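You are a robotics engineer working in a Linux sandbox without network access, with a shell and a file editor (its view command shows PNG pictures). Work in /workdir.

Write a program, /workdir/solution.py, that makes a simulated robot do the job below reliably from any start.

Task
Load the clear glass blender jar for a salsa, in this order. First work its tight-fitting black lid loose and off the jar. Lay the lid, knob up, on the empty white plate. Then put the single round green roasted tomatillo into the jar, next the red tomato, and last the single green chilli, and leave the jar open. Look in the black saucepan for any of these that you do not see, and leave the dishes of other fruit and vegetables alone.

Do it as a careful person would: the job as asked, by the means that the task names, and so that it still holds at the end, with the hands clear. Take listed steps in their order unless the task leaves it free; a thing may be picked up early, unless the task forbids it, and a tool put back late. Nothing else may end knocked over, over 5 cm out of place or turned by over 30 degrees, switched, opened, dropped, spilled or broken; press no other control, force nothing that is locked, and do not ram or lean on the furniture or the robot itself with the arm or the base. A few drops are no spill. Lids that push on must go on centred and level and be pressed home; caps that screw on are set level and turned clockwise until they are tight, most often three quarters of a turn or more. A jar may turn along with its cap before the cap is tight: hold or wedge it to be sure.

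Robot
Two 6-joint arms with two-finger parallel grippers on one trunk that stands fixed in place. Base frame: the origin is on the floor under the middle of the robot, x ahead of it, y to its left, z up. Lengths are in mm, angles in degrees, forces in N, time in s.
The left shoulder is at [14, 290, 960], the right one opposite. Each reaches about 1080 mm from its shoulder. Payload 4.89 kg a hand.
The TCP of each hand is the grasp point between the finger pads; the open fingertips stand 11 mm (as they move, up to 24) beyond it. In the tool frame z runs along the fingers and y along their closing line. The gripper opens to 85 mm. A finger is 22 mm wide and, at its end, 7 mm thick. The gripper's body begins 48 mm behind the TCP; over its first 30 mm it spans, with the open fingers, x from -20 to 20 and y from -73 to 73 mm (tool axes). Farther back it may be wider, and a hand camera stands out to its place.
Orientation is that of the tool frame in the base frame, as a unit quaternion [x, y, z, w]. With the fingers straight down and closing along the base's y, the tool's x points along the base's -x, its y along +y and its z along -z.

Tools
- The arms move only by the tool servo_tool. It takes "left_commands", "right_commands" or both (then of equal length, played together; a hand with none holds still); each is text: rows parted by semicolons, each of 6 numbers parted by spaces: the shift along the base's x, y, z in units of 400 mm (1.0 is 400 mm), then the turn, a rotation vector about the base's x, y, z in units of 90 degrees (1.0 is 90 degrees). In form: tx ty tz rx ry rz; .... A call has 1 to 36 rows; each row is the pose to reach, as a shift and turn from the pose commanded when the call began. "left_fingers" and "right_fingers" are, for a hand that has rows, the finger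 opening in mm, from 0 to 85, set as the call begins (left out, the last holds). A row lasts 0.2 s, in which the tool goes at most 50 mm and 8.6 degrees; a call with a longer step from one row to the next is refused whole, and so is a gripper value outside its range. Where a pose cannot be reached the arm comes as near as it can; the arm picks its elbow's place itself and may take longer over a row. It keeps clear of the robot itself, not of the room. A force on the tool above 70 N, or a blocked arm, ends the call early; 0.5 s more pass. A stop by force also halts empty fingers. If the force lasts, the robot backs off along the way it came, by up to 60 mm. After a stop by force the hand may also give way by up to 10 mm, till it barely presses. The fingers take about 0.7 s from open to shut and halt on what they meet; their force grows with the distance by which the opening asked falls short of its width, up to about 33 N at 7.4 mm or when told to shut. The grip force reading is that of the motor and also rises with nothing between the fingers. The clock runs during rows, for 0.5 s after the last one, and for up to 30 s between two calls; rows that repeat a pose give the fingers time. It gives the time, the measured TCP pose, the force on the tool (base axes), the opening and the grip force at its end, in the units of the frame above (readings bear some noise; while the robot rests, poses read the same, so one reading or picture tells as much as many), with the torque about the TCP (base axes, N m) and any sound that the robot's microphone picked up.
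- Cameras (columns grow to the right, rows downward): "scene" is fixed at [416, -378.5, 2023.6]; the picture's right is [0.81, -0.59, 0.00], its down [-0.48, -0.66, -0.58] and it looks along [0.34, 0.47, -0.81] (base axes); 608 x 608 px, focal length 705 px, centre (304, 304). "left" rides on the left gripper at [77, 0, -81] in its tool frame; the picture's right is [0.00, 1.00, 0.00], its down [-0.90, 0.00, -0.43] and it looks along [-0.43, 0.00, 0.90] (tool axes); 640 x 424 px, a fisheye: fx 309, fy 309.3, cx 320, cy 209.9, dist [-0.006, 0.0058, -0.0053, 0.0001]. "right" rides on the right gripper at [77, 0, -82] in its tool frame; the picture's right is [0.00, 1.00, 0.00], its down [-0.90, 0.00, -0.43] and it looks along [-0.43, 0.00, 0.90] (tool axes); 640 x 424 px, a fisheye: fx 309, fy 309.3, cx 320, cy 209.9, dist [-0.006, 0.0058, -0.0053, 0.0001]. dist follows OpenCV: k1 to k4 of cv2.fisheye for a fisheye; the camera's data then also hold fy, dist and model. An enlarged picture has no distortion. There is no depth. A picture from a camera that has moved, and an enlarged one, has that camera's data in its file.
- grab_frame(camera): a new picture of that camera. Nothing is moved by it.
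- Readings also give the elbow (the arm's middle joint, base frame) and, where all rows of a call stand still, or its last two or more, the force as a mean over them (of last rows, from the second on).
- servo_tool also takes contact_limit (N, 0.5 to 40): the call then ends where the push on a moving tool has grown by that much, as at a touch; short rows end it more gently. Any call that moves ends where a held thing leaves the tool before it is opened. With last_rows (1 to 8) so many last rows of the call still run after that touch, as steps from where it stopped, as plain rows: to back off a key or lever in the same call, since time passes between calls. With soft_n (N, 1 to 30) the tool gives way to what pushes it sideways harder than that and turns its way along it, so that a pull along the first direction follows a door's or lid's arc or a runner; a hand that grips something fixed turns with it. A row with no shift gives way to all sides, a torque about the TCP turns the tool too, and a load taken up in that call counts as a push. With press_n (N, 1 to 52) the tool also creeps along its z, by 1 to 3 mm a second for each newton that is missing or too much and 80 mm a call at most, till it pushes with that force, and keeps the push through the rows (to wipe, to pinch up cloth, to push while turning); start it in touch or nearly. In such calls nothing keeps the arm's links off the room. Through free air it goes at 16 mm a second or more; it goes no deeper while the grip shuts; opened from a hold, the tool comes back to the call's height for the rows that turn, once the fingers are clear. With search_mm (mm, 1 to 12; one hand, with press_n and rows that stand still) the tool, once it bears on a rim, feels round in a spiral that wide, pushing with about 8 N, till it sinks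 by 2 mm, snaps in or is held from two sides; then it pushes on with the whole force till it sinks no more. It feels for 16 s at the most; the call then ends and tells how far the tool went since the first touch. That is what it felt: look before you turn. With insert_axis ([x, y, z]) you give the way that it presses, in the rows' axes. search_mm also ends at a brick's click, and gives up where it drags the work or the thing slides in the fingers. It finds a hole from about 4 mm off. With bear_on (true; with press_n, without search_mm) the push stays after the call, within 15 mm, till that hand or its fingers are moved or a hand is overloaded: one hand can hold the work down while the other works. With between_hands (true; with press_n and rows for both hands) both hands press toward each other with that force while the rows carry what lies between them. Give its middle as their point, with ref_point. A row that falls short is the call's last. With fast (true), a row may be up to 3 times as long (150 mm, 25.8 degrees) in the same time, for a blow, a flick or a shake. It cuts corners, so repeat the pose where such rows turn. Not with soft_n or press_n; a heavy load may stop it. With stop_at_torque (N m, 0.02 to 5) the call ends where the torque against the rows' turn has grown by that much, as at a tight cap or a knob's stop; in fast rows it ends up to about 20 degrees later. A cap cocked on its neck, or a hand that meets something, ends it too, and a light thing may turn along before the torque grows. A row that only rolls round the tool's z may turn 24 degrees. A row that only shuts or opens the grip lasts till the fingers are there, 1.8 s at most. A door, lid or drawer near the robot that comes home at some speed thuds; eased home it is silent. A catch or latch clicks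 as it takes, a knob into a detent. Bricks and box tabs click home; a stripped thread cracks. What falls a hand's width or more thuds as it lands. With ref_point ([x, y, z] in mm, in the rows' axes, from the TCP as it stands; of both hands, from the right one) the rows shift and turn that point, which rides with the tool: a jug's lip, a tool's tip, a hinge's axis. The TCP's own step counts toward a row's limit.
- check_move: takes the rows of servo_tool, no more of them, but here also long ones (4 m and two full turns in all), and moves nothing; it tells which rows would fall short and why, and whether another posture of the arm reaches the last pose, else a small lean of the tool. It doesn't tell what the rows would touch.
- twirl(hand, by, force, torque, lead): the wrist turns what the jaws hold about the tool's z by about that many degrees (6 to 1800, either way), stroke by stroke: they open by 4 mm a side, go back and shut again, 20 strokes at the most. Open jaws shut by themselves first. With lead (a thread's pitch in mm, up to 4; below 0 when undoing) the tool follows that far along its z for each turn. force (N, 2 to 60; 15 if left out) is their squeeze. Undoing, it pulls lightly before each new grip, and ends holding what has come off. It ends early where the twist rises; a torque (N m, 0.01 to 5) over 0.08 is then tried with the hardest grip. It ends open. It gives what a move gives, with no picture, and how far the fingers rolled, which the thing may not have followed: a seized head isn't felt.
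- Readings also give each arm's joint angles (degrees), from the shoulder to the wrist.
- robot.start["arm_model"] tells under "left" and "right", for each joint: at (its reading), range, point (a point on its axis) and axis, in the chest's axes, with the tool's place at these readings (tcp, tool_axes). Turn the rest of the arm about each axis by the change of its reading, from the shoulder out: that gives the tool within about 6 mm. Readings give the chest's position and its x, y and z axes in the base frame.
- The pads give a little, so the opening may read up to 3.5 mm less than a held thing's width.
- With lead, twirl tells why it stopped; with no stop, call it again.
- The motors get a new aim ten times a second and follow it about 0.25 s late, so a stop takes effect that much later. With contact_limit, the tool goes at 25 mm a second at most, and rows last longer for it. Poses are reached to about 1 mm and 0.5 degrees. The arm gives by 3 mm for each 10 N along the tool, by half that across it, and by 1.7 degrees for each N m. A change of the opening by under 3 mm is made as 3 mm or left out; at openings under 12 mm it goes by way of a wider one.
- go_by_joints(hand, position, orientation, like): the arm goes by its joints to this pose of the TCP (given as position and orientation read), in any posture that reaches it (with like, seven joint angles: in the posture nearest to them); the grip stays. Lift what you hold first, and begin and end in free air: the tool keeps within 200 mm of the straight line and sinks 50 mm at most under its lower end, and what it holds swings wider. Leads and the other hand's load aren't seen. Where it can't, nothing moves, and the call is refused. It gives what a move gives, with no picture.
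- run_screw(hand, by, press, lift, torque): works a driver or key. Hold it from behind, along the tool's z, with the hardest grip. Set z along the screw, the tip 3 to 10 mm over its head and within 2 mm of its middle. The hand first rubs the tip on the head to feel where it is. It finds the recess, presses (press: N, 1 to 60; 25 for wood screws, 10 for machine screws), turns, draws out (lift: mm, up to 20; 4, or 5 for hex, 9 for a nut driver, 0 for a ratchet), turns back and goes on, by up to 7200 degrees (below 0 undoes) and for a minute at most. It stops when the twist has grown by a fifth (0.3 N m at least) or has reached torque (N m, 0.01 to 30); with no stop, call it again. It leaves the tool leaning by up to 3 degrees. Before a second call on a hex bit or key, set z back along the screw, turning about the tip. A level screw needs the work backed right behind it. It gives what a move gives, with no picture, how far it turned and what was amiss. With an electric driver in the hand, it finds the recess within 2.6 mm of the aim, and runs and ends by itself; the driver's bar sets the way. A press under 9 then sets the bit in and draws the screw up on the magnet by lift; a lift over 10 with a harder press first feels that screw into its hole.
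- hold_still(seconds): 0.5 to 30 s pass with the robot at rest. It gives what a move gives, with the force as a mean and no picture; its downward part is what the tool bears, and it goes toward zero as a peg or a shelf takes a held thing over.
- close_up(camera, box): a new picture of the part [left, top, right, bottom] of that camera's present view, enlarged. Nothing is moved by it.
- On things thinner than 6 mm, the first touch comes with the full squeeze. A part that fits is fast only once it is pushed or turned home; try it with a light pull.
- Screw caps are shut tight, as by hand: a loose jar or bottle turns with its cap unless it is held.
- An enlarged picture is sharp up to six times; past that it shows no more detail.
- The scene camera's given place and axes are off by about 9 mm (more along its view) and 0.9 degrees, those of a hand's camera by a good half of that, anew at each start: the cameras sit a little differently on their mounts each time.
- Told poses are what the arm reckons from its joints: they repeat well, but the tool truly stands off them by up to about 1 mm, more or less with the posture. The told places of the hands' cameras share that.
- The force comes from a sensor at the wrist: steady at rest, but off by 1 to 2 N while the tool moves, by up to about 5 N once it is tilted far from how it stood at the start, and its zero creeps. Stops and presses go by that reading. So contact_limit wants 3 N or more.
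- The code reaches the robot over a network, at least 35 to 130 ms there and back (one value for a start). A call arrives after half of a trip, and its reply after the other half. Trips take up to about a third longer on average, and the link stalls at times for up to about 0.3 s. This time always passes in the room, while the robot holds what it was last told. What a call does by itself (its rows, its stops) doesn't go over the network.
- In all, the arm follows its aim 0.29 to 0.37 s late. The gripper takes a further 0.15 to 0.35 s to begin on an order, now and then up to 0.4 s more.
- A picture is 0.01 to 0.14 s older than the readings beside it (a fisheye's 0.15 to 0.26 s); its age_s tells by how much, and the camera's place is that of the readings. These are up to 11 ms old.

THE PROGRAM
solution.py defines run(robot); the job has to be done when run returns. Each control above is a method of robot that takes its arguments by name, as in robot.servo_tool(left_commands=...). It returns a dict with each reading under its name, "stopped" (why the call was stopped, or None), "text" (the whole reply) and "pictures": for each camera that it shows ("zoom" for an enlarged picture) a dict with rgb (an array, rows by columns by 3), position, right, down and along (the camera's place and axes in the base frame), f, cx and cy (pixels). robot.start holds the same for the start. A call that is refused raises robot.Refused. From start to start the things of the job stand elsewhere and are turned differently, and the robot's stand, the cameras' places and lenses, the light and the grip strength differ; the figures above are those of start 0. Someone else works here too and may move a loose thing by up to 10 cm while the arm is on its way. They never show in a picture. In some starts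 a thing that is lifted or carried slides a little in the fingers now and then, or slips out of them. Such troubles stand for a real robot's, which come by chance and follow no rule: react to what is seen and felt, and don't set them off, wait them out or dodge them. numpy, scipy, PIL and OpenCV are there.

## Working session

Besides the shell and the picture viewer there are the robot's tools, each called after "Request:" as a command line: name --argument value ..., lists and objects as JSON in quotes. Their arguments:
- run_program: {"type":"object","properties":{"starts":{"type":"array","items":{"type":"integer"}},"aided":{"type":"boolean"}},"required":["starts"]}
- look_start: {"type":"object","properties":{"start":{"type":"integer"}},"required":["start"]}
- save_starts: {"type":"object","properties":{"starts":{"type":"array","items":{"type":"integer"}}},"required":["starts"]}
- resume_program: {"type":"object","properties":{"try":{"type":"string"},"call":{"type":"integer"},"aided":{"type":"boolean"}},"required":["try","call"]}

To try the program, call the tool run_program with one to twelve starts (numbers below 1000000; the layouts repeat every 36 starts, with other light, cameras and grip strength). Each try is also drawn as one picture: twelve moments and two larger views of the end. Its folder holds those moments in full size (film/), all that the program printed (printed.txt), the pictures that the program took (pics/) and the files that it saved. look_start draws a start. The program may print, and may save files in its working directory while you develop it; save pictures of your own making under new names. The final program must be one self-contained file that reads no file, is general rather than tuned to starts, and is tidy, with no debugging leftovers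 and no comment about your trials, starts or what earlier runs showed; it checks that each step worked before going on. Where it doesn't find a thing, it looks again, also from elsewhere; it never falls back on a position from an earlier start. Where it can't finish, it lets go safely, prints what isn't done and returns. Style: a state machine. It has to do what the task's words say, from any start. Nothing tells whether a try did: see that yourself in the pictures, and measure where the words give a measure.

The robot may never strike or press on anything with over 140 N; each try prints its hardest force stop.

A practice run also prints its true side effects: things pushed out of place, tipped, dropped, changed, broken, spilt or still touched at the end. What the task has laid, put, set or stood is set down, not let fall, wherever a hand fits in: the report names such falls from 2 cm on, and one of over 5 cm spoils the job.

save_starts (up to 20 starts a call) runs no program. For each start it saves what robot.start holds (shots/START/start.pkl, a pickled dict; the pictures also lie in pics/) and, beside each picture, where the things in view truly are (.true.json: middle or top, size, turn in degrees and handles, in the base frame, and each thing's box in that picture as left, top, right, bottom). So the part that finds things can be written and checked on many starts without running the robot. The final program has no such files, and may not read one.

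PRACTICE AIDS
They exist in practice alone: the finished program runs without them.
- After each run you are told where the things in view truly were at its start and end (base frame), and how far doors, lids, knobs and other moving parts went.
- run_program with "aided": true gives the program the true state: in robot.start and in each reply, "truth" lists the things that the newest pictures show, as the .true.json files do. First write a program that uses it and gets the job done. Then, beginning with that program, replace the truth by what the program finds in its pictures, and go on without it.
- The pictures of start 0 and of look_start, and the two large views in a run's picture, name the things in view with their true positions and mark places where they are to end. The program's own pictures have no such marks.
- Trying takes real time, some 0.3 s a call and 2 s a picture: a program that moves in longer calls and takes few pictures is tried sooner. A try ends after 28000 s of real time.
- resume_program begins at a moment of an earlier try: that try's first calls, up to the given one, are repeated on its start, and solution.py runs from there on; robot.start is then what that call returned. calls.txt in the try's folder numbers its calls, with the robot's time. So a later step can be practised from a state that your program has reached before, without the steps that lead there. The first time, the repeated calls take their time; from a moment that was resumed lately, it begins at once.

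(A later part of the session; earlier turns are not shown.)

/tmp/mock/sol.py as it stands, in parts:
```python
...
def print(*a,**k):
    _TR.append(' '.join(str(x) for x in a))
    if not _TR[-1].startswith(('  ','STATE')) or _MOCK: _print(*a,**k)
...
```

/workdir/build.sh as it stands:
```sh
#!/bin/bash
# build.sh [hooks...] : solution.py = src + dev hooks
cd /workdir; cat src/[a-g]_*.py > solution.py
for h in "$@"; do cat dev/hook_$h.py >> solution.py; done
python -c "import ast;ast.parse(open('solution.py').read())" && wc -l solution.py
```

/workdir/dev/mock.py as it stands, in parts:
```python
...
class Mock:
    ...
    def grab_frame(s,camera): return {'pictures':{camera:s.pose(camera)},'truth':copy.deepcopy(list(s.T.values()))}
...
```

Request:
run_program --starts '[300,301,302,303,304,305,306,307,308,309,310,311]'

```text
start 300: the program ran to its end; ended at 239 s after 166 calls; force stops 0; side effects: none; picture: runs/063_start300/film.png
truly, at the start (base frame, mm): blender jar middle [913.0, 66.0, 1017.0], turned -81.0 degrees; blender lid middle [909.0, 90.0, 1150.0], turned -81.0 degrees; enamel plate middle [926.0, 581.0, 911.0], turned 106.0 degrees; roasted tomatillo middle [939.0, -335.0, 964.0], turned -93.0 degrees; plum tomato middle [901.0, -255.0, 972.0], turned -95.0 degrees; jalapeno chilli middle [950.0, 321.0, 911.0], turned 90.0 degrees
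truly, at the end (base frame, mm): blender jar middle [912.0, 68.0, 1017.0], turned -82.0 degrees; blender lid middle [925.0, 582.0, 927.0], turned -61.0 degrees; enamel plate middle [926.0, 581.0, 911.0], turned 106.0 degrees; roasted tomatillo middle [915.0, 65.0, 937.0], turned 149.0 degrees; plum tomato middle [897.0, 111.0, 954.0], turned -122.0 degrees; jalapeno chilli middle [927.0, 94.0, 957.0], turned 140.0 degrees
truly, parts that move: blender rotor turns from 0 (shut) to 360 (open) degrees: -0 at the start, -0 to 4 on the way, 4 at the end; oven knob turns from 0 (shut) to 240 (open) degrees: 0 at the start, 0 to 0 on the way, 0 at the end; oven light button slides from 0 (shut) to 4 (open) mm: -0 at the start, -0 to -0 on the way, -0 at the end; pot drawer slides from 0 (shut) to 350 (open) mm: 0 at the start, 0 to 0 on the way, 0 at the end; pan drawer slides from 0 (shut) to 350 (open) mm: 0 at the start, 0 to 0 on the way, 0 at the end; front left burner knob turns from 0 (shut) to 160 (open) degrees: 0 at the start, 0 to 0 on the way, 0 at the end
The jar is loaded and open.

start 301: the program ran to its end; ended at 300 s after 209 calls; force stops 0; side effects: none; picture: runs/063_start301/film.png
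truly, at the start (base frame, mm): blender jar middle [881.0, 102.0, 1017.0], turned 40.0 degrees; blender lid middle [863.0, 87.0, 1150.0], turned 40.0 degrees; enamel plate middle [746.0, 662.0, 911.0], turned 178.0 degrees; roasted tomatillo middle [889.0, -284.0, 964.0], turned -93.0 degrees; plum tomato middle [851.0, -205.0, 972.0], turned -95.0 degrees; jalapeno chilli middle [919.0, 596.0, 911.0], turned 126.0 degrees
truly, at the end (base frame, mm): blender jar middle [856.0, 160.0, 1017.0], turned 36.0 degrees; blender lid middle [744.0, 663.0, 927.0], turned 159.0 degrees; enamel plate middle [746.0, 662.0, 911.0], turned 178.0 degrees; roasted tomatillo middle [818.0, 132.0, 936.0], turned -61.0 degrees; plum tomato middle [858.0, 147.0, 949.0], turned -82.0 degrees; jalapeno chilli middle [807.0, 132.0, 964.0], turned 127.0 degrees; saucepan middle [903.0, -308.0, 1005.0], turned -52.0 degrees
truly, parts that move: blender rotor turns from 0 (shut) to 360 (open) degrees: -0 at the start, -0.2 to 1 on the way, 1 at the end; pot drawer slides from 0 (shut) to 350 (open) mm: 0 at the start, 0 to 0 on the way, 0 at the end; oven knob turns from 0 (shut) to 240 (open) degrees: 0 at the start, 0 to 0 on the way, 0 at the end; oven light button slides from 0 (shut) to 4 (open) mm: -0 at the start, -0 to -0 on the way, -0 at the end; pan drawer slides from 0 (shut) to 350 (open) mm: 0 at the start, 0 to 0 on the way, 0 at the end; front left burner knob turns from 0 (shut) to 160 (open) degrees: 0 at the start, 0 to 0 on the way, 0 at the end; back left burner knob turns from 0 (shut) to 160 (open) degrees: 0 at the start, 0 to 0 on the way, 0 at the end; centre burner knob turns from 0 (shut) to 160 (open) degrees: 0 at the start, 0 to 0 on the way, 0 at the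 end
The jar is loaded and open.

start 302: the program ran to its end; ended at 262 s after 183 calls; force stops 0; side effects: none; picture: runs/063_start302/film.png
truly, at the start (base frame, mm): blender jar middle [769.0, 111.0, 1017.0], turned -3.0 degrees; blender lid middle [745.0, 113.0, 1150.0], turned -3.0 degrees; enamel plate middle [786.0, 548.0, 911.0], turned -41.0 degrees; roasted tomatillo middle [889.0, -285.0, 964.0], turned -93.0 degrees; plum tomato middle [851.0, -205.0, 972.0], turned -95.0 degrees; jalapeno chilli middle [936.0, 184.0, 911.0], turned -97.0 degrees
truly, at the end (base frame, mm): blender jar middle [767.0, 116.0, 1017.0], turned -1.0 degrees; blender lid middle [787.0, 548.0, 927.0], turned -64.0 degrees; enamel plate middle [786.0, 548.0, 911.0], turned -41.0 degrees; roasted tomatillo middle [733.0, 96.0, 935.0], turned -130.0 degrees; plum tomato middle [765.0, 125.0, 950.0], turned -45.0 degrees; jalapeno chilli middle [716.0, 113.0, 951.0], turned -103.0 degrees; saucepan middle [903.0, -308.0, 1005.0], turned -52.0 degrees
truly, parts that move: blender rotor turns from 0 (shut) to 360 (open) degrees: -0 at the start, -0.4 to 9.6 on the way, 9.6 at the end; pot drawer slides from 0 (shut) to 350 (open) mm: 0 at the start, 0 to 0 on the way, 0 at the end; oven knob turns from 0 (shut) to 240 (open) degrees: 0 at the start, 0 to 0 on the way, 0 at the end; oven light button slides from 0 (shut) to 4 (open) mm: -0 at the start, -0 to -0 on the way, -0 at the end; pan drawer slides from 0 (shut) to 350 (open) mm: 0 at the start, 0 to 0 on the way, 0 at the end; front left burner knob turns from 0 (shut) to 160 (open) degrees: 0 at the start, 0 to 0 on the way, 0 at the end; back left burner knob turns from 0 (shut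) to 160 (open) degrees: 0 at the start, 0 to 0 on the way, 0 at the end; centre burner knob turns from 0 (shut) to 160 (open) degrees: 0 at the start, 0 to 0 on the way, 0 at the end
The jar is loaded and open.

start 303: the program ran to its end; ended at 264 s after 185 calls; force stops 0; side effects: none; picture: runs/063_start303/film.png
truly, at the start (base frame, mm): blender jar middle [774.0, 42.0, 1017.0], turned 96.0 degrees; blender lid middle [777.0, 18.0, 1150.0], turned 96.0 degrees; enamel plate middle [879.0, 575.0, 911.0], turned 75.0 degrees; roasted tomatillo middle [889.0, -335.0, 964.0], turned -93.0 degrees; plum tomato middle [851.0, -255.0, 972.0], turned -95.0 degrees; jalapeno chilli middle [841.0, 337.0, 911.0], turned -110.0 degrees
truly, at the end (base frame, mm): blender jar middle [774.0, 44.0, 1017.0], turned 100.0 degrees; blender lid middle [875.0, 577.0, 927.0], turned -175.0 degrees; enamel plate middle [879.0, 575.0, 911.0], turned 74.0 degrees; roasted tomatillo middle [801.0, 23.0, 935.0], turned 6.0 degrees; plum tomato middle [758.0, 22.0, 950.0], turned -85.0 degrees; jalapeno chilli middle [805.0, 2.0, 960.0], turned -112.0 degrees
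truly, parts that move: blender rotor turns from 0 (shut) to 360 (open) degrees: -0 at the start, -0.5 to -0 on the way, -0.4 at the end; oven knob turns from 0 (shut) to 240 (open) degrees: 0 at the start, 0 to 0 on the way, 0 at the end; pot drawer slides from 0 (shut) to 350 (open) mm: 0 at the start, 0 to 0 on the way, 0 at the end; oven light button slides from 0 (shut) to 4 (open) mm: -0 at the start, -0 to -0 on the way, -0 at the end; pan drawer slides from 0 (shut) to 350 (open) mm: 0 at the start, 0 to 0 on the way, 0 at the end; front left burner knob turns from 0 (shut) to 160 (open) degrees: 0 at the start, 0 to 0 on the way, 0 at the end; back left burner knob turns from 0 (shut) to 160 (open) degrees: 0 at the start, 0 to 0 on the way, 0 at the end; centre burner knob turns from 0 (shut) to 160 (open) degrees: 0 at the start, 0 to 0 on the way, 0 at the end
The jar is loaded and open.

start 304: the program ran to its end; ended at 302 s after 203 calls; force stops 0; side effects: none; picture: runs/063_start304/film.png
truly, at the start (base frame, mm): blender jar middle [925.0, 25.0, 1017.0], turned 24.0 degrees; blender lid middle [903.0, 15.0, 1150.0], turned 24.0 degrees; enamel plate middle [873.0, 516.0, 911.0], turned -155.0 degrees; roasted tomatillo middle [889.0, -335.0, 964.0], turned -93.0 degrees; plum tomato middle [851.0, -255.0, 972.0], turned -95.0 degrees; jalapeno chilli middle [949.0, 227.0, 911.0], turned -174.0 degrees
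truly, at the end (base frame, mm): blender jar middle [925.0, 22.0, 1017.0], turned 19.0 degrees; blender lid middle [875.0, 517.0, 927.0], turned -104.0 degrees; enamel plate middle [873.0, 516.0, 911.0], turned -155.0 degrees; roasted tomatillo middle [879.0, 7.0, 937.0], turned -19.0 degrees; plum tomato middle [919.0, -1.0, 958.0], turned -156.0 degrees; jalapeno chilli middle [895.0, 49.0, 957.0], turned 153.0 degrees
truly, parts that move: blender rotor turns from 0 (shut) to 360 (open) degrees: -0 at the start, -0 to 0.5 on the way, 0.5 at the end; pot drawer slides from 0 (shut) to 350 (open) mm: 0 at the start, 0 to 0 on the way, 0 at the end; oven knob turns from 0 (shut) to 240 (open) degrees: 0 at the start, 0 to 0 on the way, 0 at the end; oven light button slides from 0 (shut) to 4 (open) mm: -0 at the start, -0 to -0 on the way, -0 at the end; pan drawer slides from 0 (shut) to 350 (open) mm: 0 at the start, 0 to 0 on the way, 0 at the end; front left burner knob turns from 0 (shut) to 160 (open) degrees: 0 at the start, 0 to 0 on the way, 0 at the end; back left burner knob turns from 0 (shut) to 160 (open) degrees: 0 at the start, 0 to 0 on the way, 0 at the end; centre burner knob turns from 0 (shut) to 160 (open) degrees: 0 at the start, 0 to 0 on the way, 0 at the end
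The jar is loaded and open.

start 305: the program ran to its end; ended at 328 s after 242 calls; force stops 0; side effects: none; picture: runs/063_start305/film.png
truly, at the start (base frame, mm): blender jar middle [771.0, 191.0, 1017.0], turned 50.0 degrees; blender lid middle [755.0, 173.0, 1150.0], turned 50.0 degrees; enamel plate middle [764.0, 623.0, 911.0], turned -152.0 degrees; roasted tomatillo middle [889.0, -285.0, 964.0], turned -93.0 degrees; plum tomato middle [851.0, -205.0, 972.0], turned -95.0 degrees; jalapeno chilli middle [1061.0, 190.0, 911.0], turned 3.0 degrees
truly, at the end (base frame, mm): blender jar middle [765.0, 190.0, 1017.0], turned 46.0 degrees; blender lid middle [763.0, 624.0, 927.0], turned -176.0 degrees; enamel plate middle [764.0, 623.0, 911.0], turned -152.0 degrees; roasted tomatillo middle [731.0, 159.0, 938.0], turned 45.0 degrees; plum tomato middle [756.0, 191.0, 951.0], turned 147.0 degrees; jalapeno chilli middle [713.0, 166.0, 966.0], turned -97.0 degrees; saucepan middle [903.0, -308.0, 1005.0], turned -52.0 degrees
truly, parts that move: blender rotor turns from 0 (shut) to 360 (open) degrees: -0 at the start, -2.2 to 0.3 on the way, -2.2 at the end; pot drawer slides from 0 (shut) to 350 (open) mm: 0 at the start, 0 to 0 on the way, 0 at the end; pan drawer slides from 0 (shut) to 350 (open) mm: 0 at the start, 0 to 0 on the way, 0 at the end; oven knob turns from 0 (shut) to 240 (open) degrees: 0 at the start, 0 to 0 on the way, 0 at the end; oven light button slides from 0 (shut) to 4 (open) mm: -0 at the start, -0 to -0 on the way, -0 at the end; front left burner knob turns from 0 (shut) to 160 (open) degrees: 0 at the start, 0 to 0 on the way, 0 at the end; back left burner knob turns from 0 (shut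) to 160 (open) degrees: 0 at the start, 0 to 0 on the way, 0 at the end; centre burner knob turns from 0 (shut) to 160 (open) degrees: 0 at the start, 0 to 0 on the way, 0 at the end
The jar is loaded and open.

start 306: the program ran to its end; ended at 238 s after 171 calls; force stops 0; side effects: none; picture: runs/063_start306/film.png
truly, at the start (base frame, mm): blender jar middle [779.0, 37.0, 1017.0], turned -178.0 degrees; blender lid middle [803.0, 38.0, 1150.0], turned -178.0 degrees; enamel plate middle [699.0, 382.0, 911.0], turned -121.0 degrees; roasted tomatillo middle [839.0, -334.0, 964.0], turned -93.0 degrees; plum tomato middle [801.0, -255.0, 972.0], turned -95.0 degrees; jalapeno chilli middle [988.0, 170.0, 911.0], turned 178.0 degrees
truly, at the end (base frame, mm): blender jar middle [780.0, 36.0, 1017.0], turned -178.0 degrees; blender lid middle [698.0, 382.0, 927.0], turned 162.0 degrees; enamel plate middle [699.0, 382.0, 911.0], turned -121.0 degrees; roasted tomatillo middle [781.0, 20.0, 939.0], turned -60.0 degrees; plum tomato middle [826.0, 35.0, 951.0], turned -95.0 degrees; jalapeno chilli middle [784.0, 57.0, 941.0], turned 48.0 degrees; saucepan middle [853.0, -358.0, 1005.0], turned -52.0 degrees
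truly, parts that move: blender rotor turns from 0 (shut) to 360 (open) degrees: -0 at the start, -4 to -0 on the way, -3.7 at the end; oven knob turns from 0 (shut) to 240 (open) degrees: 0 at the start, 0 to 0 on the way, 0 at the end; pot drawer slides from 0 (shut) to 350 (open) mm: 0 at the start, 0 to 0 on the way, 0 at the end; oven light button slides from 0 (shut) to 4 (open) mm: -0 at the start, -0 to -0 on the way, -0 at the end; pan drawer slides from 0 (shut) to 350 (open) mm: 0 at the start, 0 to 0 on the way, 0 at the end; front left burner knob turns from 0 (shut) to 160 (open) degrees: 0 at the start, 0 to 0 on the way, 0 at the end; back left burner knob turns from 0 (shut) to 160 (open) degrees: 0 at the start, 0 to 0 on the way, 0 at the end; centre burner knob turns from 0 (shut) to 160 (open) degrees: 0 at the start, 0 to 0 on the way, 0 at the end
The jar is loaded and open.

start 307: the program ran to its end; ended at 277 s after 195 calls; force stops 0; side effects: none; picture: runs/063_start307/film.png
truly, at the start (base frame, mm): blender jar middle [732.0, 26.0, 1017.0], turned 72.0 degrees; blender lid middle [725.0, 3.0, 1150.0], turned 72.0 degrees; enamel plate middle [776.0, 580.0, 911.0], turned -173.0 degrees; roasted tomatillo middle [839.0, -335.0, 964.0], turned -93.0 degrees; plum tomato middle [801.0, -255.0, 972.0], turned -95.0 degrees; jalapeno chilli middle [894.0, 94.0, 911.0], turned 166.0 degrees
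truly, at the end (base frame, mm): blender jar middle [736.0, 31.0, 1017.0], turned 81.0 degrees; blender lid middle [775.0, 580.0, 927.0], turned 171.0 degrees; enamel plate middle [776.0, 580.0, 911.0], turned -173.0 degrees; roasted tomatillo middle [738.0, -15.0, 936.0], turned 105.0 degrees; plum tomato middle [729.0, 29.0, 950.0], turned -180.0 degrees; jalapeno chilli middle [750.0, -12.0, 961.0], turned -136.0 degrees; saucepan middle [853.0, -358.0, 1005.0], turned -52.0 degrees
truly, parts that move: blender rotor turns from 0 (shut) to 360 (open) degrees: -0 at the start, -55.7 to -0 on the way, -55.7 at the end; oven knob turns from 0 (shut) to 240 (open) degrees: 0 at the start, 0 to 0 on the way, 0 at the end; pot drawer slides from 0 (shut) to 350 (open) mm: 0 at the start, 0 to 0 on the way, 0 at the end; oven light button slides from 0 (shut) to 4 (open) mm: -0 at the start, -0 to -0 on the way, -0 at the end; pan drawer slides from 0 (shut) to 350 (open) mm: 0 at the start, 0 to 0 on the way, 0 at the end; front left burner knob turns from 0 (shut) to 160 (open) degrees: 0 at the start, 0 to 0 on the way, 0 at the end; back left burner knob turns from 0 (shut) to 160 (open) degrees: 0 at the start, 0 to 0 on the way, 0 at the end; centre burner knob turns from 0 (shut) to 160 (open) degrees: 0 at the start, 0 to 0 on the way, 0 at the end
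The jar is loaded and open.

start 308: the program ran to its end; ended at 274 s after 196 calls; force stops 0; side effects: none; picture: runs/063_start308/film.png
truly, at the start (base frame, mm): blender jar middle [849.0, 50.0, 1017.0], turned -30.0 degrees; blender lid middle [828.0, 62.0, 1150.0], turned -30.0 degrees; enamel plate middle [784.0, 423.0, 911.0], turned 146.0 degrees; roasted tomatillo middle [889.0, -335.0, 964.0], turned -93.0 degrees; plum tomato middle [851.0, -255.0, 972.0], turned -95.0 degrees; jalapeno chilli middle [1013.0, 236.0, 911.0], turned -44.0 degrees
truly, at the end (base frame, mm): blender jar middle [847.0, 46.0, 1017.0], turned -31.0 degrees; blender lid middle [786.0, 423.0, 927.0], turned -94.0 degrees; enamel plate middle [784.0, 423.0, 911.0], turned 146.0 degrees; roasted tomatillo middle [814.0, 38.0, 938.0], turned -119.0 degrees; plum tomato middle [823.0, 79.0, 949.0], turned -177.0 degrees; jalapeno chilli middle [851.0, 49.0, 941.0], turned -121.0 degrees
truly, parts that move: blender rotor turns from 0 (shut) to 360 (open) degrees: -0 at the start, -6.6 to -0 on the way, -6.6 at the end; pot drawer slides from 0 (shut) to 350 (open) mm: 0 at the start, 0 to 0 on the way, 0 at the end; oven knob turns from 0 (shut) to 240 (open) degrees: 0 at the start, 0 to 0 on the way, 0 at the end; oven light button slides from 0 (shut) to 4 (open) mm: -0 at the start, -0 to -0 on the way, -0 at the end; front left burner knob turns from 0 (shut) to 160 (open) degrees: 0 at the start, 0 to 0 on the way, 0 at the end; pan drawer slides from 0 (shut) to 350 (open) mm: 0 at the start, 0 to 0 on the way, 0 at the end; back left burner knob turns from 0 (shut) to 160 (open) degrees: 0 at the start, 0 to 0 on the way, 0 at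 the end; centre burner knob turns from 0 (shut) to 160 (open) degrees: 0 at the start, 0 to 0 on the way, 0 at the end
The jar is loaded and open.

start 309: the program ran to its end; ended at 264 s after 195 calls; force stops 0; side effects: none; picture: runs/063_start309/film.png
truly, at the start (base frame, mm): blender jar middle [797.0, 115.0, 1017.0], turned -20.0 degrees; blender lid middle [774.0, 124.0, 1150.0], turned -20.0 degrees; enamel plate middle [823.0, 396.0, 911.0], turned 7.0 degrees; roasted tomatillo middle [939.0, -285.0, 964.0], turned -93.0 degrees; plum tomato middle [901.0, -205.0, 972.0], turned -95.0 degrees; jalapeno chilli middle [1036.0, 528.0, 911.0], turned -93.0 degrees
truly, at the end (base frame, mm): blender jar middle [890.0, 91.0, 1017.0], turned -20.0 degrees; blender lid middle [826.0, 396.0, 927.0], turned -90.0 degrees; enamel plate middle [824.0, 396.0, 911.0], turned 7.0 degrees; roasted tomatillo middle [842.0, 104.0, 938.0], turned -163.0 degrees; plum tomato middle [888.0, 95.0, 951.0], turned -110.0 degrees; jalapeno chilli middle [849.0, 130.0, 953.0], turned 176.0 degrees
truly, parts that move: hood fan switch slides from 0 (shut) to 35 (open) mm: 0 at the start, 0 to 0 on the way, 0 at the end; blender rotor turns from 0 (shut) to 360 (open) degrees: -0 at the start, -4 to -0 on the way, -4 at the end; oven knob turns from 0 (shut) to 240 (open) degrees: 0 at the start, 0 to 0 on the way, 0 at the end; oven light button slides from 0 (shut) to 4 (open) mm: -0 at the start, -0 to -0 on the way, -0 at the end; front left burner knob turns from 0 (shut) to 160 (open) degrees: 0 at the start, 0 to 0 on the way, 0 at the end; pot drawer slides from 0 (shut) to 350 (open) mm: 0 at the start, 0 to 0 on the way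, 0 at the end; pan drawer slides from 0 (shut) to 350 (open) mm: 0 at the start, 0 to 0 on the way, 0 at the end; back left burner knob turns from 0 (shut) to 160 (open) degrees: 0 at the start, 0 to 0 on the way, 0 at the end
The jar is loaded and open.

start 310: the program ran to its end; ended at 312 s after 217 calls; force stops 0; side effects: none; picture: runs/063_start310/film.png
truly, at the start (base frame, mm): blender jar middle [735.0, 207.0, 1017.0], turned -172.0 degrees; blender lid middle [759.0, 211.0, 1150.0], turned -172.0 degrees; enamel plate middle [769.0, 502.0, 911.0], turned -175.0 degrees; roasted tomatillo middle [889.0, -285.0, 964.0], turned -93.0 degrees; plum tomato middle [851.0, -205.0, 972.0], turned -95.0 degrees; jalapeno chilli middle [1002.0, 163.0, 911.0], turned 173.0 degrees
truly, at the end (base frame, mm): blender jar middle [738.0, 207.0, 1017.0], turned -172.0 degrees; blender lid middle [768.0, 503.0, 927.0], turned -172.0 degrees; enamel plate middle [769.0, 502.0, 911.0], turned -175.0 degrees; roasted tomatillo middle [762.0, 186.0, 935.0], turned -47.0 degrees; plum tomato middle [772.0, 230.0, 949.0], turned 147.0 degrees; jalapeno chilli middle [752.0, 185.0, 959.0], turned 160.0 degrees; saucepan middle [903.0, -308.0, 1005.0], turned -52.0 degrees
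truly, parts that move: blender rotor turns from 0 (shut) to 360 (open) degrees: -0 at the start, -0.5 to -0 on the way, -0.5 at the end; pot drawer slides from 0 (shut) to 350 (open) mm: 0 at the start, 0 to 0 on the way, 0 at the end; pan drawer slides from 0 (shut) to 350 (open) mm: 0 at the start, 0 to 0 on the way, 0 at the end; oven knob turns from 0 (shut) to 240 (open) degrees: 0 at the start, 0 to 0 on the way, 0 at the end; oven light button slides from 0 (shut) to 4 (open) mm: -0 at the start, -0 to -0 on the way, -0 at the end; front left burner knob turns from 0 (shut) to 160 (open) degrees: 0 at the start, 0 to 0 on the way, 0 at the end; back left burner knob turns from 0 (shut) to 160 (open) degrees: 0 at the start, 0 to 0 on the way, 0 at the end; centre burner knob turns from 0 (shut) to 160 (open) degrees: 0 at the start, 0 to 0 on the way, 0 at the end
The jar is loaded and open.

start 311: the program ran to its end; ended at 255 s after 187 calls; force stops 0; side effects: none; picture: runs/063_start311/film.png
truly, at the start (base frame, mm): blender jar middle [850.0, 35.0, 1017.0], turned -10.0 degrees; blender lid middle [826.0, 39.0, 1150.0], turned -10.0 degrees; enamel plate middle [797.0, 486.0, 911.0], turned 38.0 degrees; roasted tomatillo middle [889.0, -335.0, 964.0], turned -93.0 degrees; plum tomato middle [851.0, -255.0, 972.0], turned -95.0 degrees; jalapeno chilli middle [770.0, 268.0, 911.0], turned -85.0 degrees
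truly, at the end (base frame, mm): blender jar middle [852.0, 32.0, 1017.0], turned -12.0 degrees; blender lid middle [798.0, 485.0, 927.0], turned -85.0 degrees; enamel plate middle [797.0, 486.0, 911.0], turned 38.0 degrees; roasted tomatillo middle [826.0, 12.0, 935.0], turned -30.0 degrees; plum tomato middle [830.0, 59.0, 952.0], turned 161.0 degrees; jalapeno chilli middle [846.0, 11.0, 951.0], turned -122.0 degrees
truly, parts that move: blender rotor turns from 0 (shut) to 360 (open) degrees: -0 at the start, -0 to 5.5 on the way, 5.4 at the end; pot drawer slides from 0 (shut) to 350 (open) mm: 0 at the start, 0 to 0 on the way, 0 at the end; oven knob turns from 0 (shut) to 240 (open) degrees: 0 at the start, 0 to 0 on the way, 0 at the end; oven light button slides from 0 (shut) to 4 (open) mm: -0 at the start, -0 to -0 on the way, -0 at the end; front left burner knob turns from 0 (shut) to 160 (open) degrees: 0 at the start, 0 to 0 on the way, 0 at the end; pan drawer slides from 0 (shut) to 350 (open) mm: 0 at the start, 0 to 0 on the way, 0 at the end; back left burner knob turns from 0 (shut) to 160 (open) degrees: 0 at the start, 0 to 0 on the way, 0 at the end; centre burner knob turns from 0 (shut) to 160 (open) degrees: 0 at the start, 0 to 0 on the way, 0 at the end
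The jar is loaded and open.
```

View /workdir/runs/063_start309/film.png

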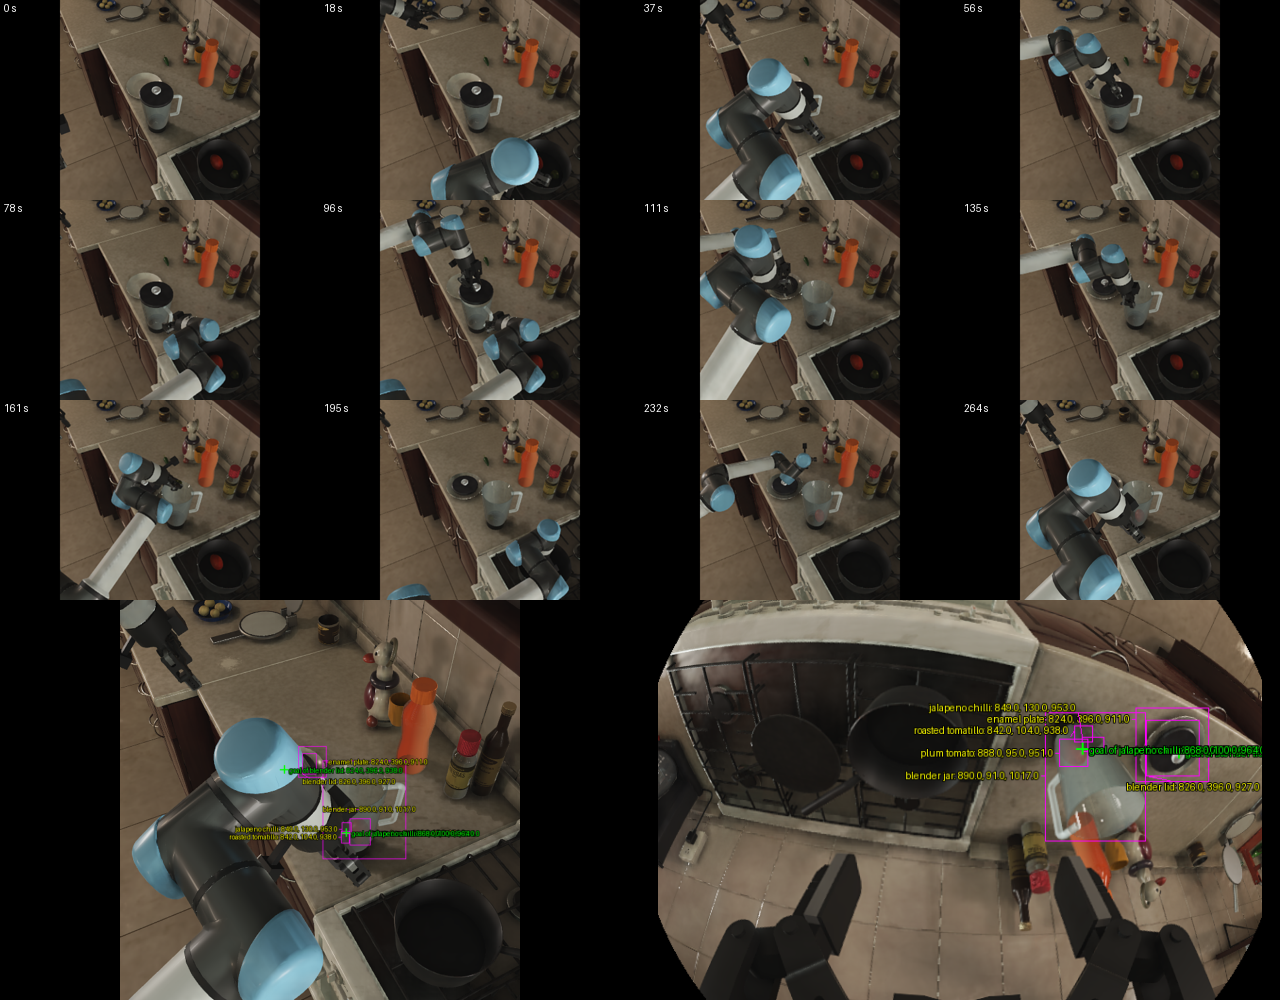

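View /workdir/runs/063_start301/film.png

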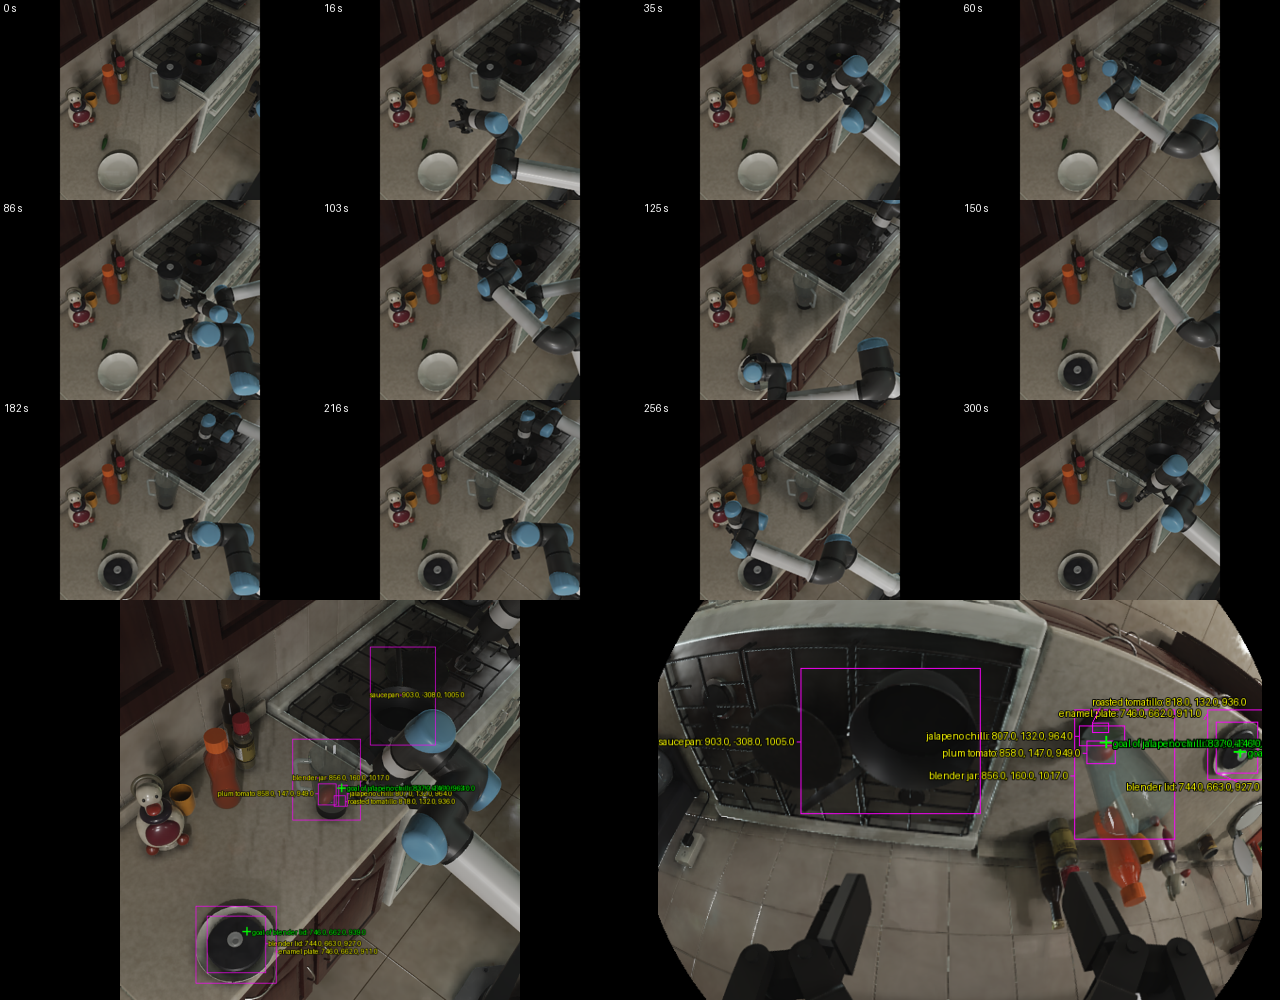

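```bash
cd /workdir && ls runs/063_start309 runs/063_start309/film && ls runs/063_start309/pics | grep png | tr '\n' ' ' && head -c 1500 runs/063_start309/calls.txt
```

```text
runs/063_start309:
calls.txt
film
film.png
pics
printed.txt
solution.py

runs/063_start309/film:
00_0s.png
01_18s.png
02_37s.png
03_56s.png
04_78s.png
05_96s.png
06_111s.png
07_135s.png
08_161s.png
09_195s.png
10_232s.png
11_264s.png
000_left.png 000_right.png 000_scene.png 003_left.png 007_right.png 010_left.png 013_right.png 014_left.png 018_left.png 019_right.png 023_right.png 030_left.png 031_right.png 036_left.png 037_right.png 045_left.png 058_left.png 064_left.png 065_right.png 073_left.png 093_left.png 094_right.png 103_left.png 109_left.png 110_right.png 114_left.png 115_right.png 125_left.png 126_right.png 132_right.png 143_left.png 144_right.png 155_left.png 161_right.png 171_left.png 172_right.png 186_left.png 191_left.png 203_left.png 204_right.png 213_left.png 218_left.png 219_right.png 225_left.png 226_right.png 1 0.1 s check_move
2 2.6 s servo_tool
3 2.7 s grab_frame
4 2.8 s check_move
5 5.5 s servo_tool
6 5.6 s grab_frame
7 5.7 s check_move
8 8.0 s servo_tool
9 8.1 s grab_frame
10 8.2 s check_move
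11 10.3 s servo_tool
12 10.4 s grab_frame
13 11.5 s grab_frame
14 11.6 s check_move
15 15.4 s servo_tool
16 15.4 s grab_frame
17 18.0 s grab_frame
18 18.1 s check_move
19 21.8 s servo_tool
20 21.9 s grab_frame
21 23.9 s check_move
22 27.6 s servo_tool
23 27.7 s check_move
24 31.4 s servo_tool
25 31.5 s grab_frame
26 31.6 s grab_frame
27 31.8 s check_move
28 34.1 s servo_tool
29 34.2 s check_move
30 36.3 s servo_tool
31 36.4 s grab_frame
32 36.5 s grab_frame
33 45.0 s check_move
34 47.9 s servo_tool
35 48.3 s check_move
36 50.8 s servo_tool
37 50.9 s grab_frame
38 51.1 s check_move
39 52.2 s servo_tool
40 52.3 s check_move
41 56.1 s servo_tool
42 58.1 s servo_tool
43 58.1 s check_move
44 61.7 s servo_tool
45 63.4 s servo_tool
46 63.5 s check_move
47 65.2 s servo_tool
48 65.3 s grab_frame
49 65.7 s check_move
50 69.0 s servo_tool
51 69.1 s check_move
52 73.0 s servo_tool
53 73.1 s grab_frame
54 73.2 s grab_frame
55 73.6 s check_move
56 78.1 s servo_tool
57 79.9 s servo_tool
58 80.7 s check_move
59 83.8 s servo_tool
60 83.9 s grab_frame
61 84.1 s check_move
62 88.5 s servo_tool
63 89.5 s hold_still
64 92.1 s servo_tool
65 92.2 s check_move
66 94.5 s servo_tool
67 95.6 s hold_still
68 97.1 s servo_tool
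69 97.2 s check_move
70 98.5 s servo_tool
71 98.6 s check_move
72 100.3 s servo_tool
73 100
```

```bash
cd /workdir && cat > dev/ends.py <<'EOF'
import sys,glob,cv2,numpy as np
rows=[]
for d in sorted(glob.glob(f'runs/{sys.argv[1]}_start*')):
    pics=sorted(glob.glob(d+'/pics/*.png'))
    peek,last=cv2.imread(pics[-5]),cv2.imread(pics[-4])
    t=np.hstack([cv2.resize(peek[60:340,180:460],(212,212)),cv2.resize(last,(320,212))])
    cv2.putText(t,d[-3:],(4,18),0,0.6,(0,255,255),2); rows.append(t)
while len(rows)%3: rows.append(0*rows[0])
cv2.imwrite(f'ends_{sys.argv[1]}.png',np.vstack([np.hstack(rows[i:i+3]) for i in range(0,len(rows),3)]))
EOF
python dev/ends.py 063 && md5sum solution.py && cp solution.py final_063.py && ./build.sh log
```

```text
c1744af1c37e122fd423ac63a8c43df4  solution.py
2061 solution.py
```

View /workdir/ends_063.png

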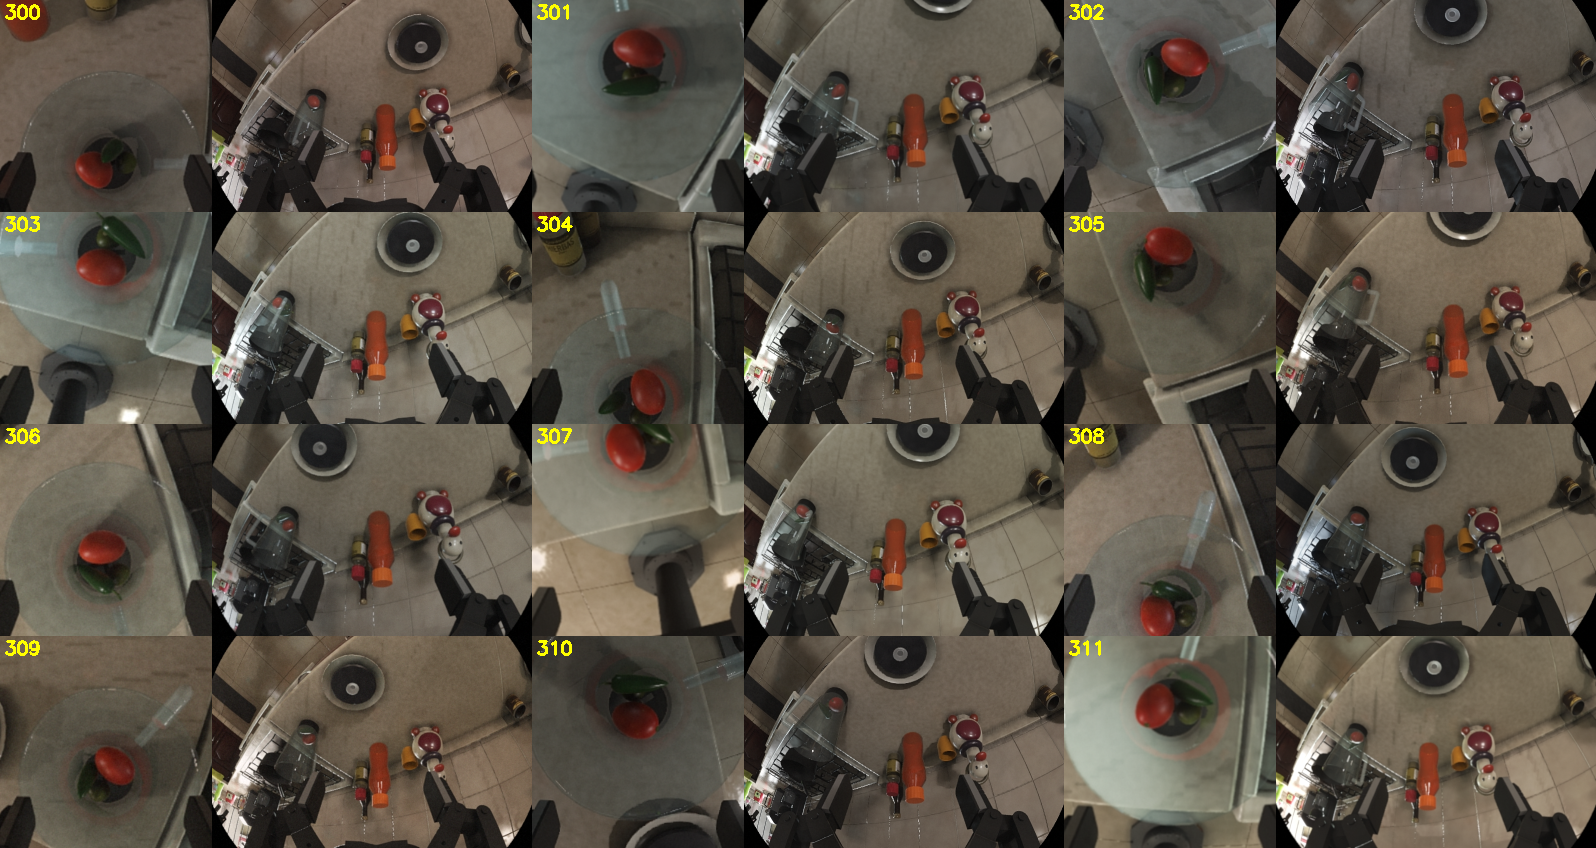

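Request:
run_program --starts '[301,309]' --aided true

```text
start 301: the program ran to its end; ended at 292 s after 195 calls; force stops 0; side effects: none; picture: runs/064_start301/film.png
truly, at the start (base frame, mm): blender jar middle [881.0, 102.0, 1017.0], turned 40.0 degrees; blender lid middle [863.0, 87.0, 1150.0], turned 40.0 degrees; enamel plate middle [746.0, 662.0, 911.0], turned 178.0 degrees; roasted tomatillo middle [889.0, -284.0, 964.0], turned -93.0 degrees; plum tomato middle [851.0, -205.0, 972.0], turned -95.0 degrees; jalapeno chilli middle [919.0, 596.0, 911.0], turned 126.0 degrees
truly, at the end (base frame, mm): blender jar middle [876.0, 98.0, 1017.0], turned 39.0 degrees; blender lid middle [744.0, 663.0, 927.0], turned 158.0 degrees; enamel plate middle [746.0, 662.0, 911.0], turned 178.0 degrees; roasted tomatillo middle [882.0, 90.0, 938.0], turned 46.0 degrees; plum tomato middle [843.0, 86.0, 955.0], turned -156.0 degrees; jalapeno chilli middle [886.0, 67.0, 953.0], turned 41.0 degrees; saucepan middle [903.0, -308.0, 1005.0], turned -52.0 degrees
truly, parts that move: blender rotor turns from 0 (shut) to 360 (open) degrees: -0 at the start, -0 to 10.9 on the way, 10.9 at the end; pot drawer slides from 0 (shut) to 350 (open) mm: 0 at the start, 0 to 0 on the way, 0 at the end; oven knob turns from 0 (shut) to 240 (open) degrees: 0 at the start, 0 to 0 on the way, 0 at the end; oven light button slides from 0 (shut) to 4 (open) mm: -0 at the start, -0 to -0 on the way, -0 at the end; pan drawer slides from 0 (shut) to 350 (open) mm: 0 at the start, 0 to 0 on the way, 0 at the end; front left burner knob turns from 0 (shut) to 160 (open) degrees: 0 at the start, 0 to 0 on the way, 0 at the end; back left burner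 knob turns from 0 (shut) to 160 (open) degrees: 0 at the start, 0 to 0 on the way, 0 at the end; centre burner knob turns from 0 (shut) to 160 (open) degrees: 0 at the start, 0 to 0 on the way, 0 at the end
The jar is loaded and open.
END clock 292 calls 195 cpu 34 troubles 0

start 309: the program ran to its end; ended at 251 s after 191 calls; force stops 0; side effects: none; picture: runs/064_start309/film.png
truly, at the start (base frame, mm): blender jar middle [797.0, 115.0, 1017.0], turned -20.0 degrees; blender lid middle [774.0, 124.0, 1150.0], turned -20.0 degrees; enamel plate middle [823.0, 396.0, 911.0], turned 7.0 degrees; roasted tomatillo middle [939.0, -285.0, 964.0], turned -93.0 degrees; plum tomato middle [901.0, -205.0, 972.0], turned -95.0 degrees; jalapeno chilli middle [1036.0, 528.0, 911.0], turned -93.0 degrees
truly, at the end (base frame, mm): blender jar middle [794.0, 123.0, 1017.0], turned -15.0 degrees; blender lid middle [824.0, 395.0, 927.0], turned -90.0 degrees; enamel plate middle [823.0, 396.0, 911.0], turned 7.0 degrees; roasted tomatillo middle [746.0, 127.0, 939.0], turned 59.0 degrees; plum tomato middle [788.0, 116.0, 949.0], turned -131.0 degrees; jalapeno chilli middle [756.0, 155.0, 942.0], turned -172.0 degrees
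truly, parts that move: blender rotor turns from 0 (shut) to 360 (open) degrees: -0 at the start, -0 to 3.2 on the way, 3.2 at the end; oven knob turns from 0 (shut) to 240 (open) degrees: 0 at the start, 0 to 0 on the way, 0 at the end; oven light button slides from 0 (shut) to 4 (open) mm: -0 at the start, -0 to -0 on the way, -0 at the end; front left burner knob turns from 0 (shut) to 160 (open) degrees: 0 at the start, 0 to 0 on the way, 0 at the end; pot drawer slides from 0 (shut) to 350 (open) mm: 0 at the start, 0 to 0 on the way, 0 at the end; pan drawer slides from 0 (shut) to 350 (open) mm: 0 at the start, 0 to 0 on the way, 0 at the end; back left burner knob turns from 0 (shut) to 160 (open) degrees: 0 at the start, 0 to 0 on the way, 0 at the end; centre burner knob turns from 0 (shut) to 160 (open) degrees: 0 at the start, 0 to 0 on the way, 0 at the end
The jar is loaded and open.
END clock 251 calls 191 cpu 29 troubles 0
```

```bash
cd /workdir && sed -n 66,84p runs/063_start309/calls.txt | tr '\n' ';'; echo; awk '$2>146 && $2<186' runs/063_start301/calls.txt | tr '\n' ';'
cat > solution.py <<'EOF'
def run(robot):
    r = robot.grab_frame(camera="scene")
    s = robot.start
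    print({k: s.get(k) for k in ("clock", "left_position", "right_position", "left_opening", "right_opening", "left_wrist_force", "right_wrist_force")})
    print([(t["name"], t["centre"], t["yaw"]) for t in r.get("truth") or [] if "jar" in t["name"]])
EOF
```

```text
66 94.5 s servo_tool;67 95.6 s hold_still;68 97.1 s servo_tool;69 97.2 s check_move;70 98.5 s servo_tool;71 98.6 s check_move;72 100.3 s servo_tool;73 100.6 s check_move;74 104.1 s servo_tool;75 104.3 s check_move;76 107.2 s servo_tool;77 107.3 s grab_frame;78 107.4 s grab_frame;79 107.5 s check_move;80 109.0 s servo_tool;81 109.1 s check_move;82 111.4 s servo_tool;83 112.8 s servo_tool;84 112.8 s check_move;
101 146.4 s check_move;102 147.5 s servo_tool;103 147.6 s check_move;104 150.3 s servo_tool;105 151.9 s servo_tool;106 152.0 s check_move;107 157.9 s servo_tool;108 159.7 s servo_tool;109 159.8 s check_move;110 161.3 s servo_tool;111 161.4 s grab_frame;112 161.6 s grab_frame;113 163.7 s check_move;114 167.3 s servo_tool;115 168.1 s check_move;116 172.1 s servo_tool;117 172.2 s grab_frame;118 172.4 s check_move;119 173.5 s servo_tool;120 173.6 s check_move;121 177.6 s servo_tool;122 179.2 s servo_tool;123 180.5 s servo_tool;124 180.6 s check_move;125 182.4 s servo_tool;126 183.1 s check_move;
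```

Request:
resume_program --try "063_start309" --call 72 --aided true

```text
start 309: the program ran to its end; ended at 100 s after 1 calls; force stops 0; side effects: blender jar was pushed out of place; blender jar/cap is still touched; picture: runs/065_start309/film.png
truly, at the start (base frame, mm): blender jar middle [797.0, 115.0, 1017.0], turned -20.0 degrees; blender lid middle [774.0, 124.0, 1150.0], turned -20.0 degrees; enamel plate middle [823.0, 396.0, 911.0], turned 7.0 degrees; roasted tomatillo middle [939.0, -285.0, 964.0], turned -93.0 degrees; plum tomato middle [901.0, -205.0, 972.0], turned -95.0 degrees; jalapeno chilli middle [1036.0, 528.0, 911.0], turned -93.0 degrees
truly, at the end (base frame, mm): blender jar middle [777.0, 99.0, 1017.0], turned -80.0 degrees; blender lid middle [773.0, 124.0, 1205.0], turned -80.0 degrees; enamel plate middle [823.0, 396.0, 911.0], turned 7.0 degrees; roasted tomatillo middle [939.0, -285.0, 964.0], turned -93.0 degrees; jalapeno chilli middle [1036.0, 528.0, 911.0], turned -93.0 degrees; blender rotor middle [773.0, 123.0, 928.0], turned to -0.0 degrees (shut 0.0, open 360.0); saucepan middle [953.0, -308.0, 1005.0], turned -52.0 degrees; oven knob middle [687.0, -165.0, 834.0], turned to 0.0 degrees (shut 0.0, open 240.0); lid middle [1160.0, 276.0, 1168.0], turned 180.0 degrees; front left burner knob middle [686.0, -375.0, 836.0], turned to 0.0 degrees (shut 0.0, open 160.0); pot drawer middle [904.0, 192.0, 750.0], slid to 0.0 (shut 0.0, open 350.0); lid middle [1215.0, 131.0, 1089.0], turned -70.0 degrees
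truly, parts that move: blender rotor turns from 0 (shut) to 360 (open) degrees: -0 at the start, -0 to -0 on the way, -0 at the end; oven knob turns from 0 (shut) to 240 (open) degrees: 0 at the start, 0 to 0 on the way, 0 at the end; oven light button slides from 0 (shut) to 4 (open) mm: -0 at the start, -0 to -0 on the way, -0 at the end; front left burner knob turns from 0 (shut) to 160 (open) degrees: 0 at the start, 0 to 0 on the way, 0 at the end; pot drawer slides from 0 (shut) to 350 (open) mm: 0 at the start, 0 to 0 on the way, 0 at the end
{'clock': 100.3, 'left_position': [771.1, 126.8, 1234.6], 'right_position': [804.3, -50.1, 1114.7], 'left_opening': 38.9, 'right_opening': 54.7, 'left_wrist_force': [0.3, 0.1, -0.5], 'right_wrist_force': [-0.4, 0.4, -0.7]}
[('blender jar', [777.0, 99.0, 1017.0], -80.0)]
```

Request:
resume_program --try "063_start309" --call 74 --aided true

```text
start 309: the program ran to its end; ended at 104 s after 1 calls; force stops 0; side effects: blender jar was pushed out of place; blender jar/cap is still touched; picture: runs/066_start309/film.png
truly, at the start (base frame, mm): blender jar middle [797.0, 115.0, 1017.0], turned -20.0 degrees; blender lid middle [774.0, 124.0, 1150.0], turned -20.0 degrees; enamel plate middle [823.0, 396.0, 911.0], turned 7.0 degrees; roasted tomatillo middle [939.0, -285.0, 964.0], turned -93.0 degrees; plum tomato middle [901.0, -205.0, 972.0], turned -95.0 degrees; jalapeno chilli middle [1036.0, 528.0, 911.0], turned -93.0 degrees
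truly, at the end (base frame, mm): blender jar middle [871.0, 79.0, 1017.0], turned -76.0 degrees; blender lid middle [823.0, 396.0, 988.0], turned -90.0 degrees; enamel plate middle [823.0, 396.0, 911.0], turned 7.0 degrees; roasted tomatillo middle [939.0, -285.0, 964.0], turned -93.0 degrees; jalapeno chilli middle [1036.0, 528.0, 911.0], turned -93.0 degrees; blender rotor middle [866.0, 103.0, 928.0], turned to -0.0 degrees (shut 0.0, open 360.0); saucepan middle [953.0, -308.0, 1005.0], turned -52.0 degrees; oven knob middle [687.0, -165.0, 834.0], turned to 0.0 degrees (shut 0.0, open 240.0); pot drawer middle [904.0, 192.0, 750.0], slid to 0.0 (shut 0.0, open 350.0); water bottle middle [1160.0, 276.0, 1040.0], turned 180.0 degrees; ceramic goose middle [1184.0, 478.0, 1034.0], turned -118.0 degrees; pan drawer middle [903.0, 670.0, 750.0], slid to 0.0 (shut 0.0, open 350.0); lid middle [1160.0, 276.0, 1168.0], turned 180.0 degrees; lid middle [1215.0, 131.0, 1089.0], turned -70.0 degrees
truly, parts that move: blender rotor turns from 0 (shut) to 360 (open) degrees: -0 at the start, -0 to -0 on the way, -0 at the end; pot drawer slides from 0 (shut) to 350 (open) mm: 0 at the start, 0 to 0 on the way, 0 at the end; pan drawer slides from 0 (shut) to 350 (open) mm: 0 at the start, 0 to 0 on the way, 0 at the end; oven knob turns from 0 (shut) to 240 (open) degrees: 0 at the start, 0 to 0 on the way, 0 at the end
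{'clock': 104.1, 'left_position': [821.4, 398.9, 1017.1], 'right_position': [804.1, -50.3, 1114.9], 'left_opening': 38.9, 'right_opening': 54.7, 'left_wrist_force': [0.0, 0.3, 0.3], 'right_wrist_force': [-1.1, 0.7, -0.4]}
[('blender jar', [871.0, 79.0, 1017.0], -76.0)]
```

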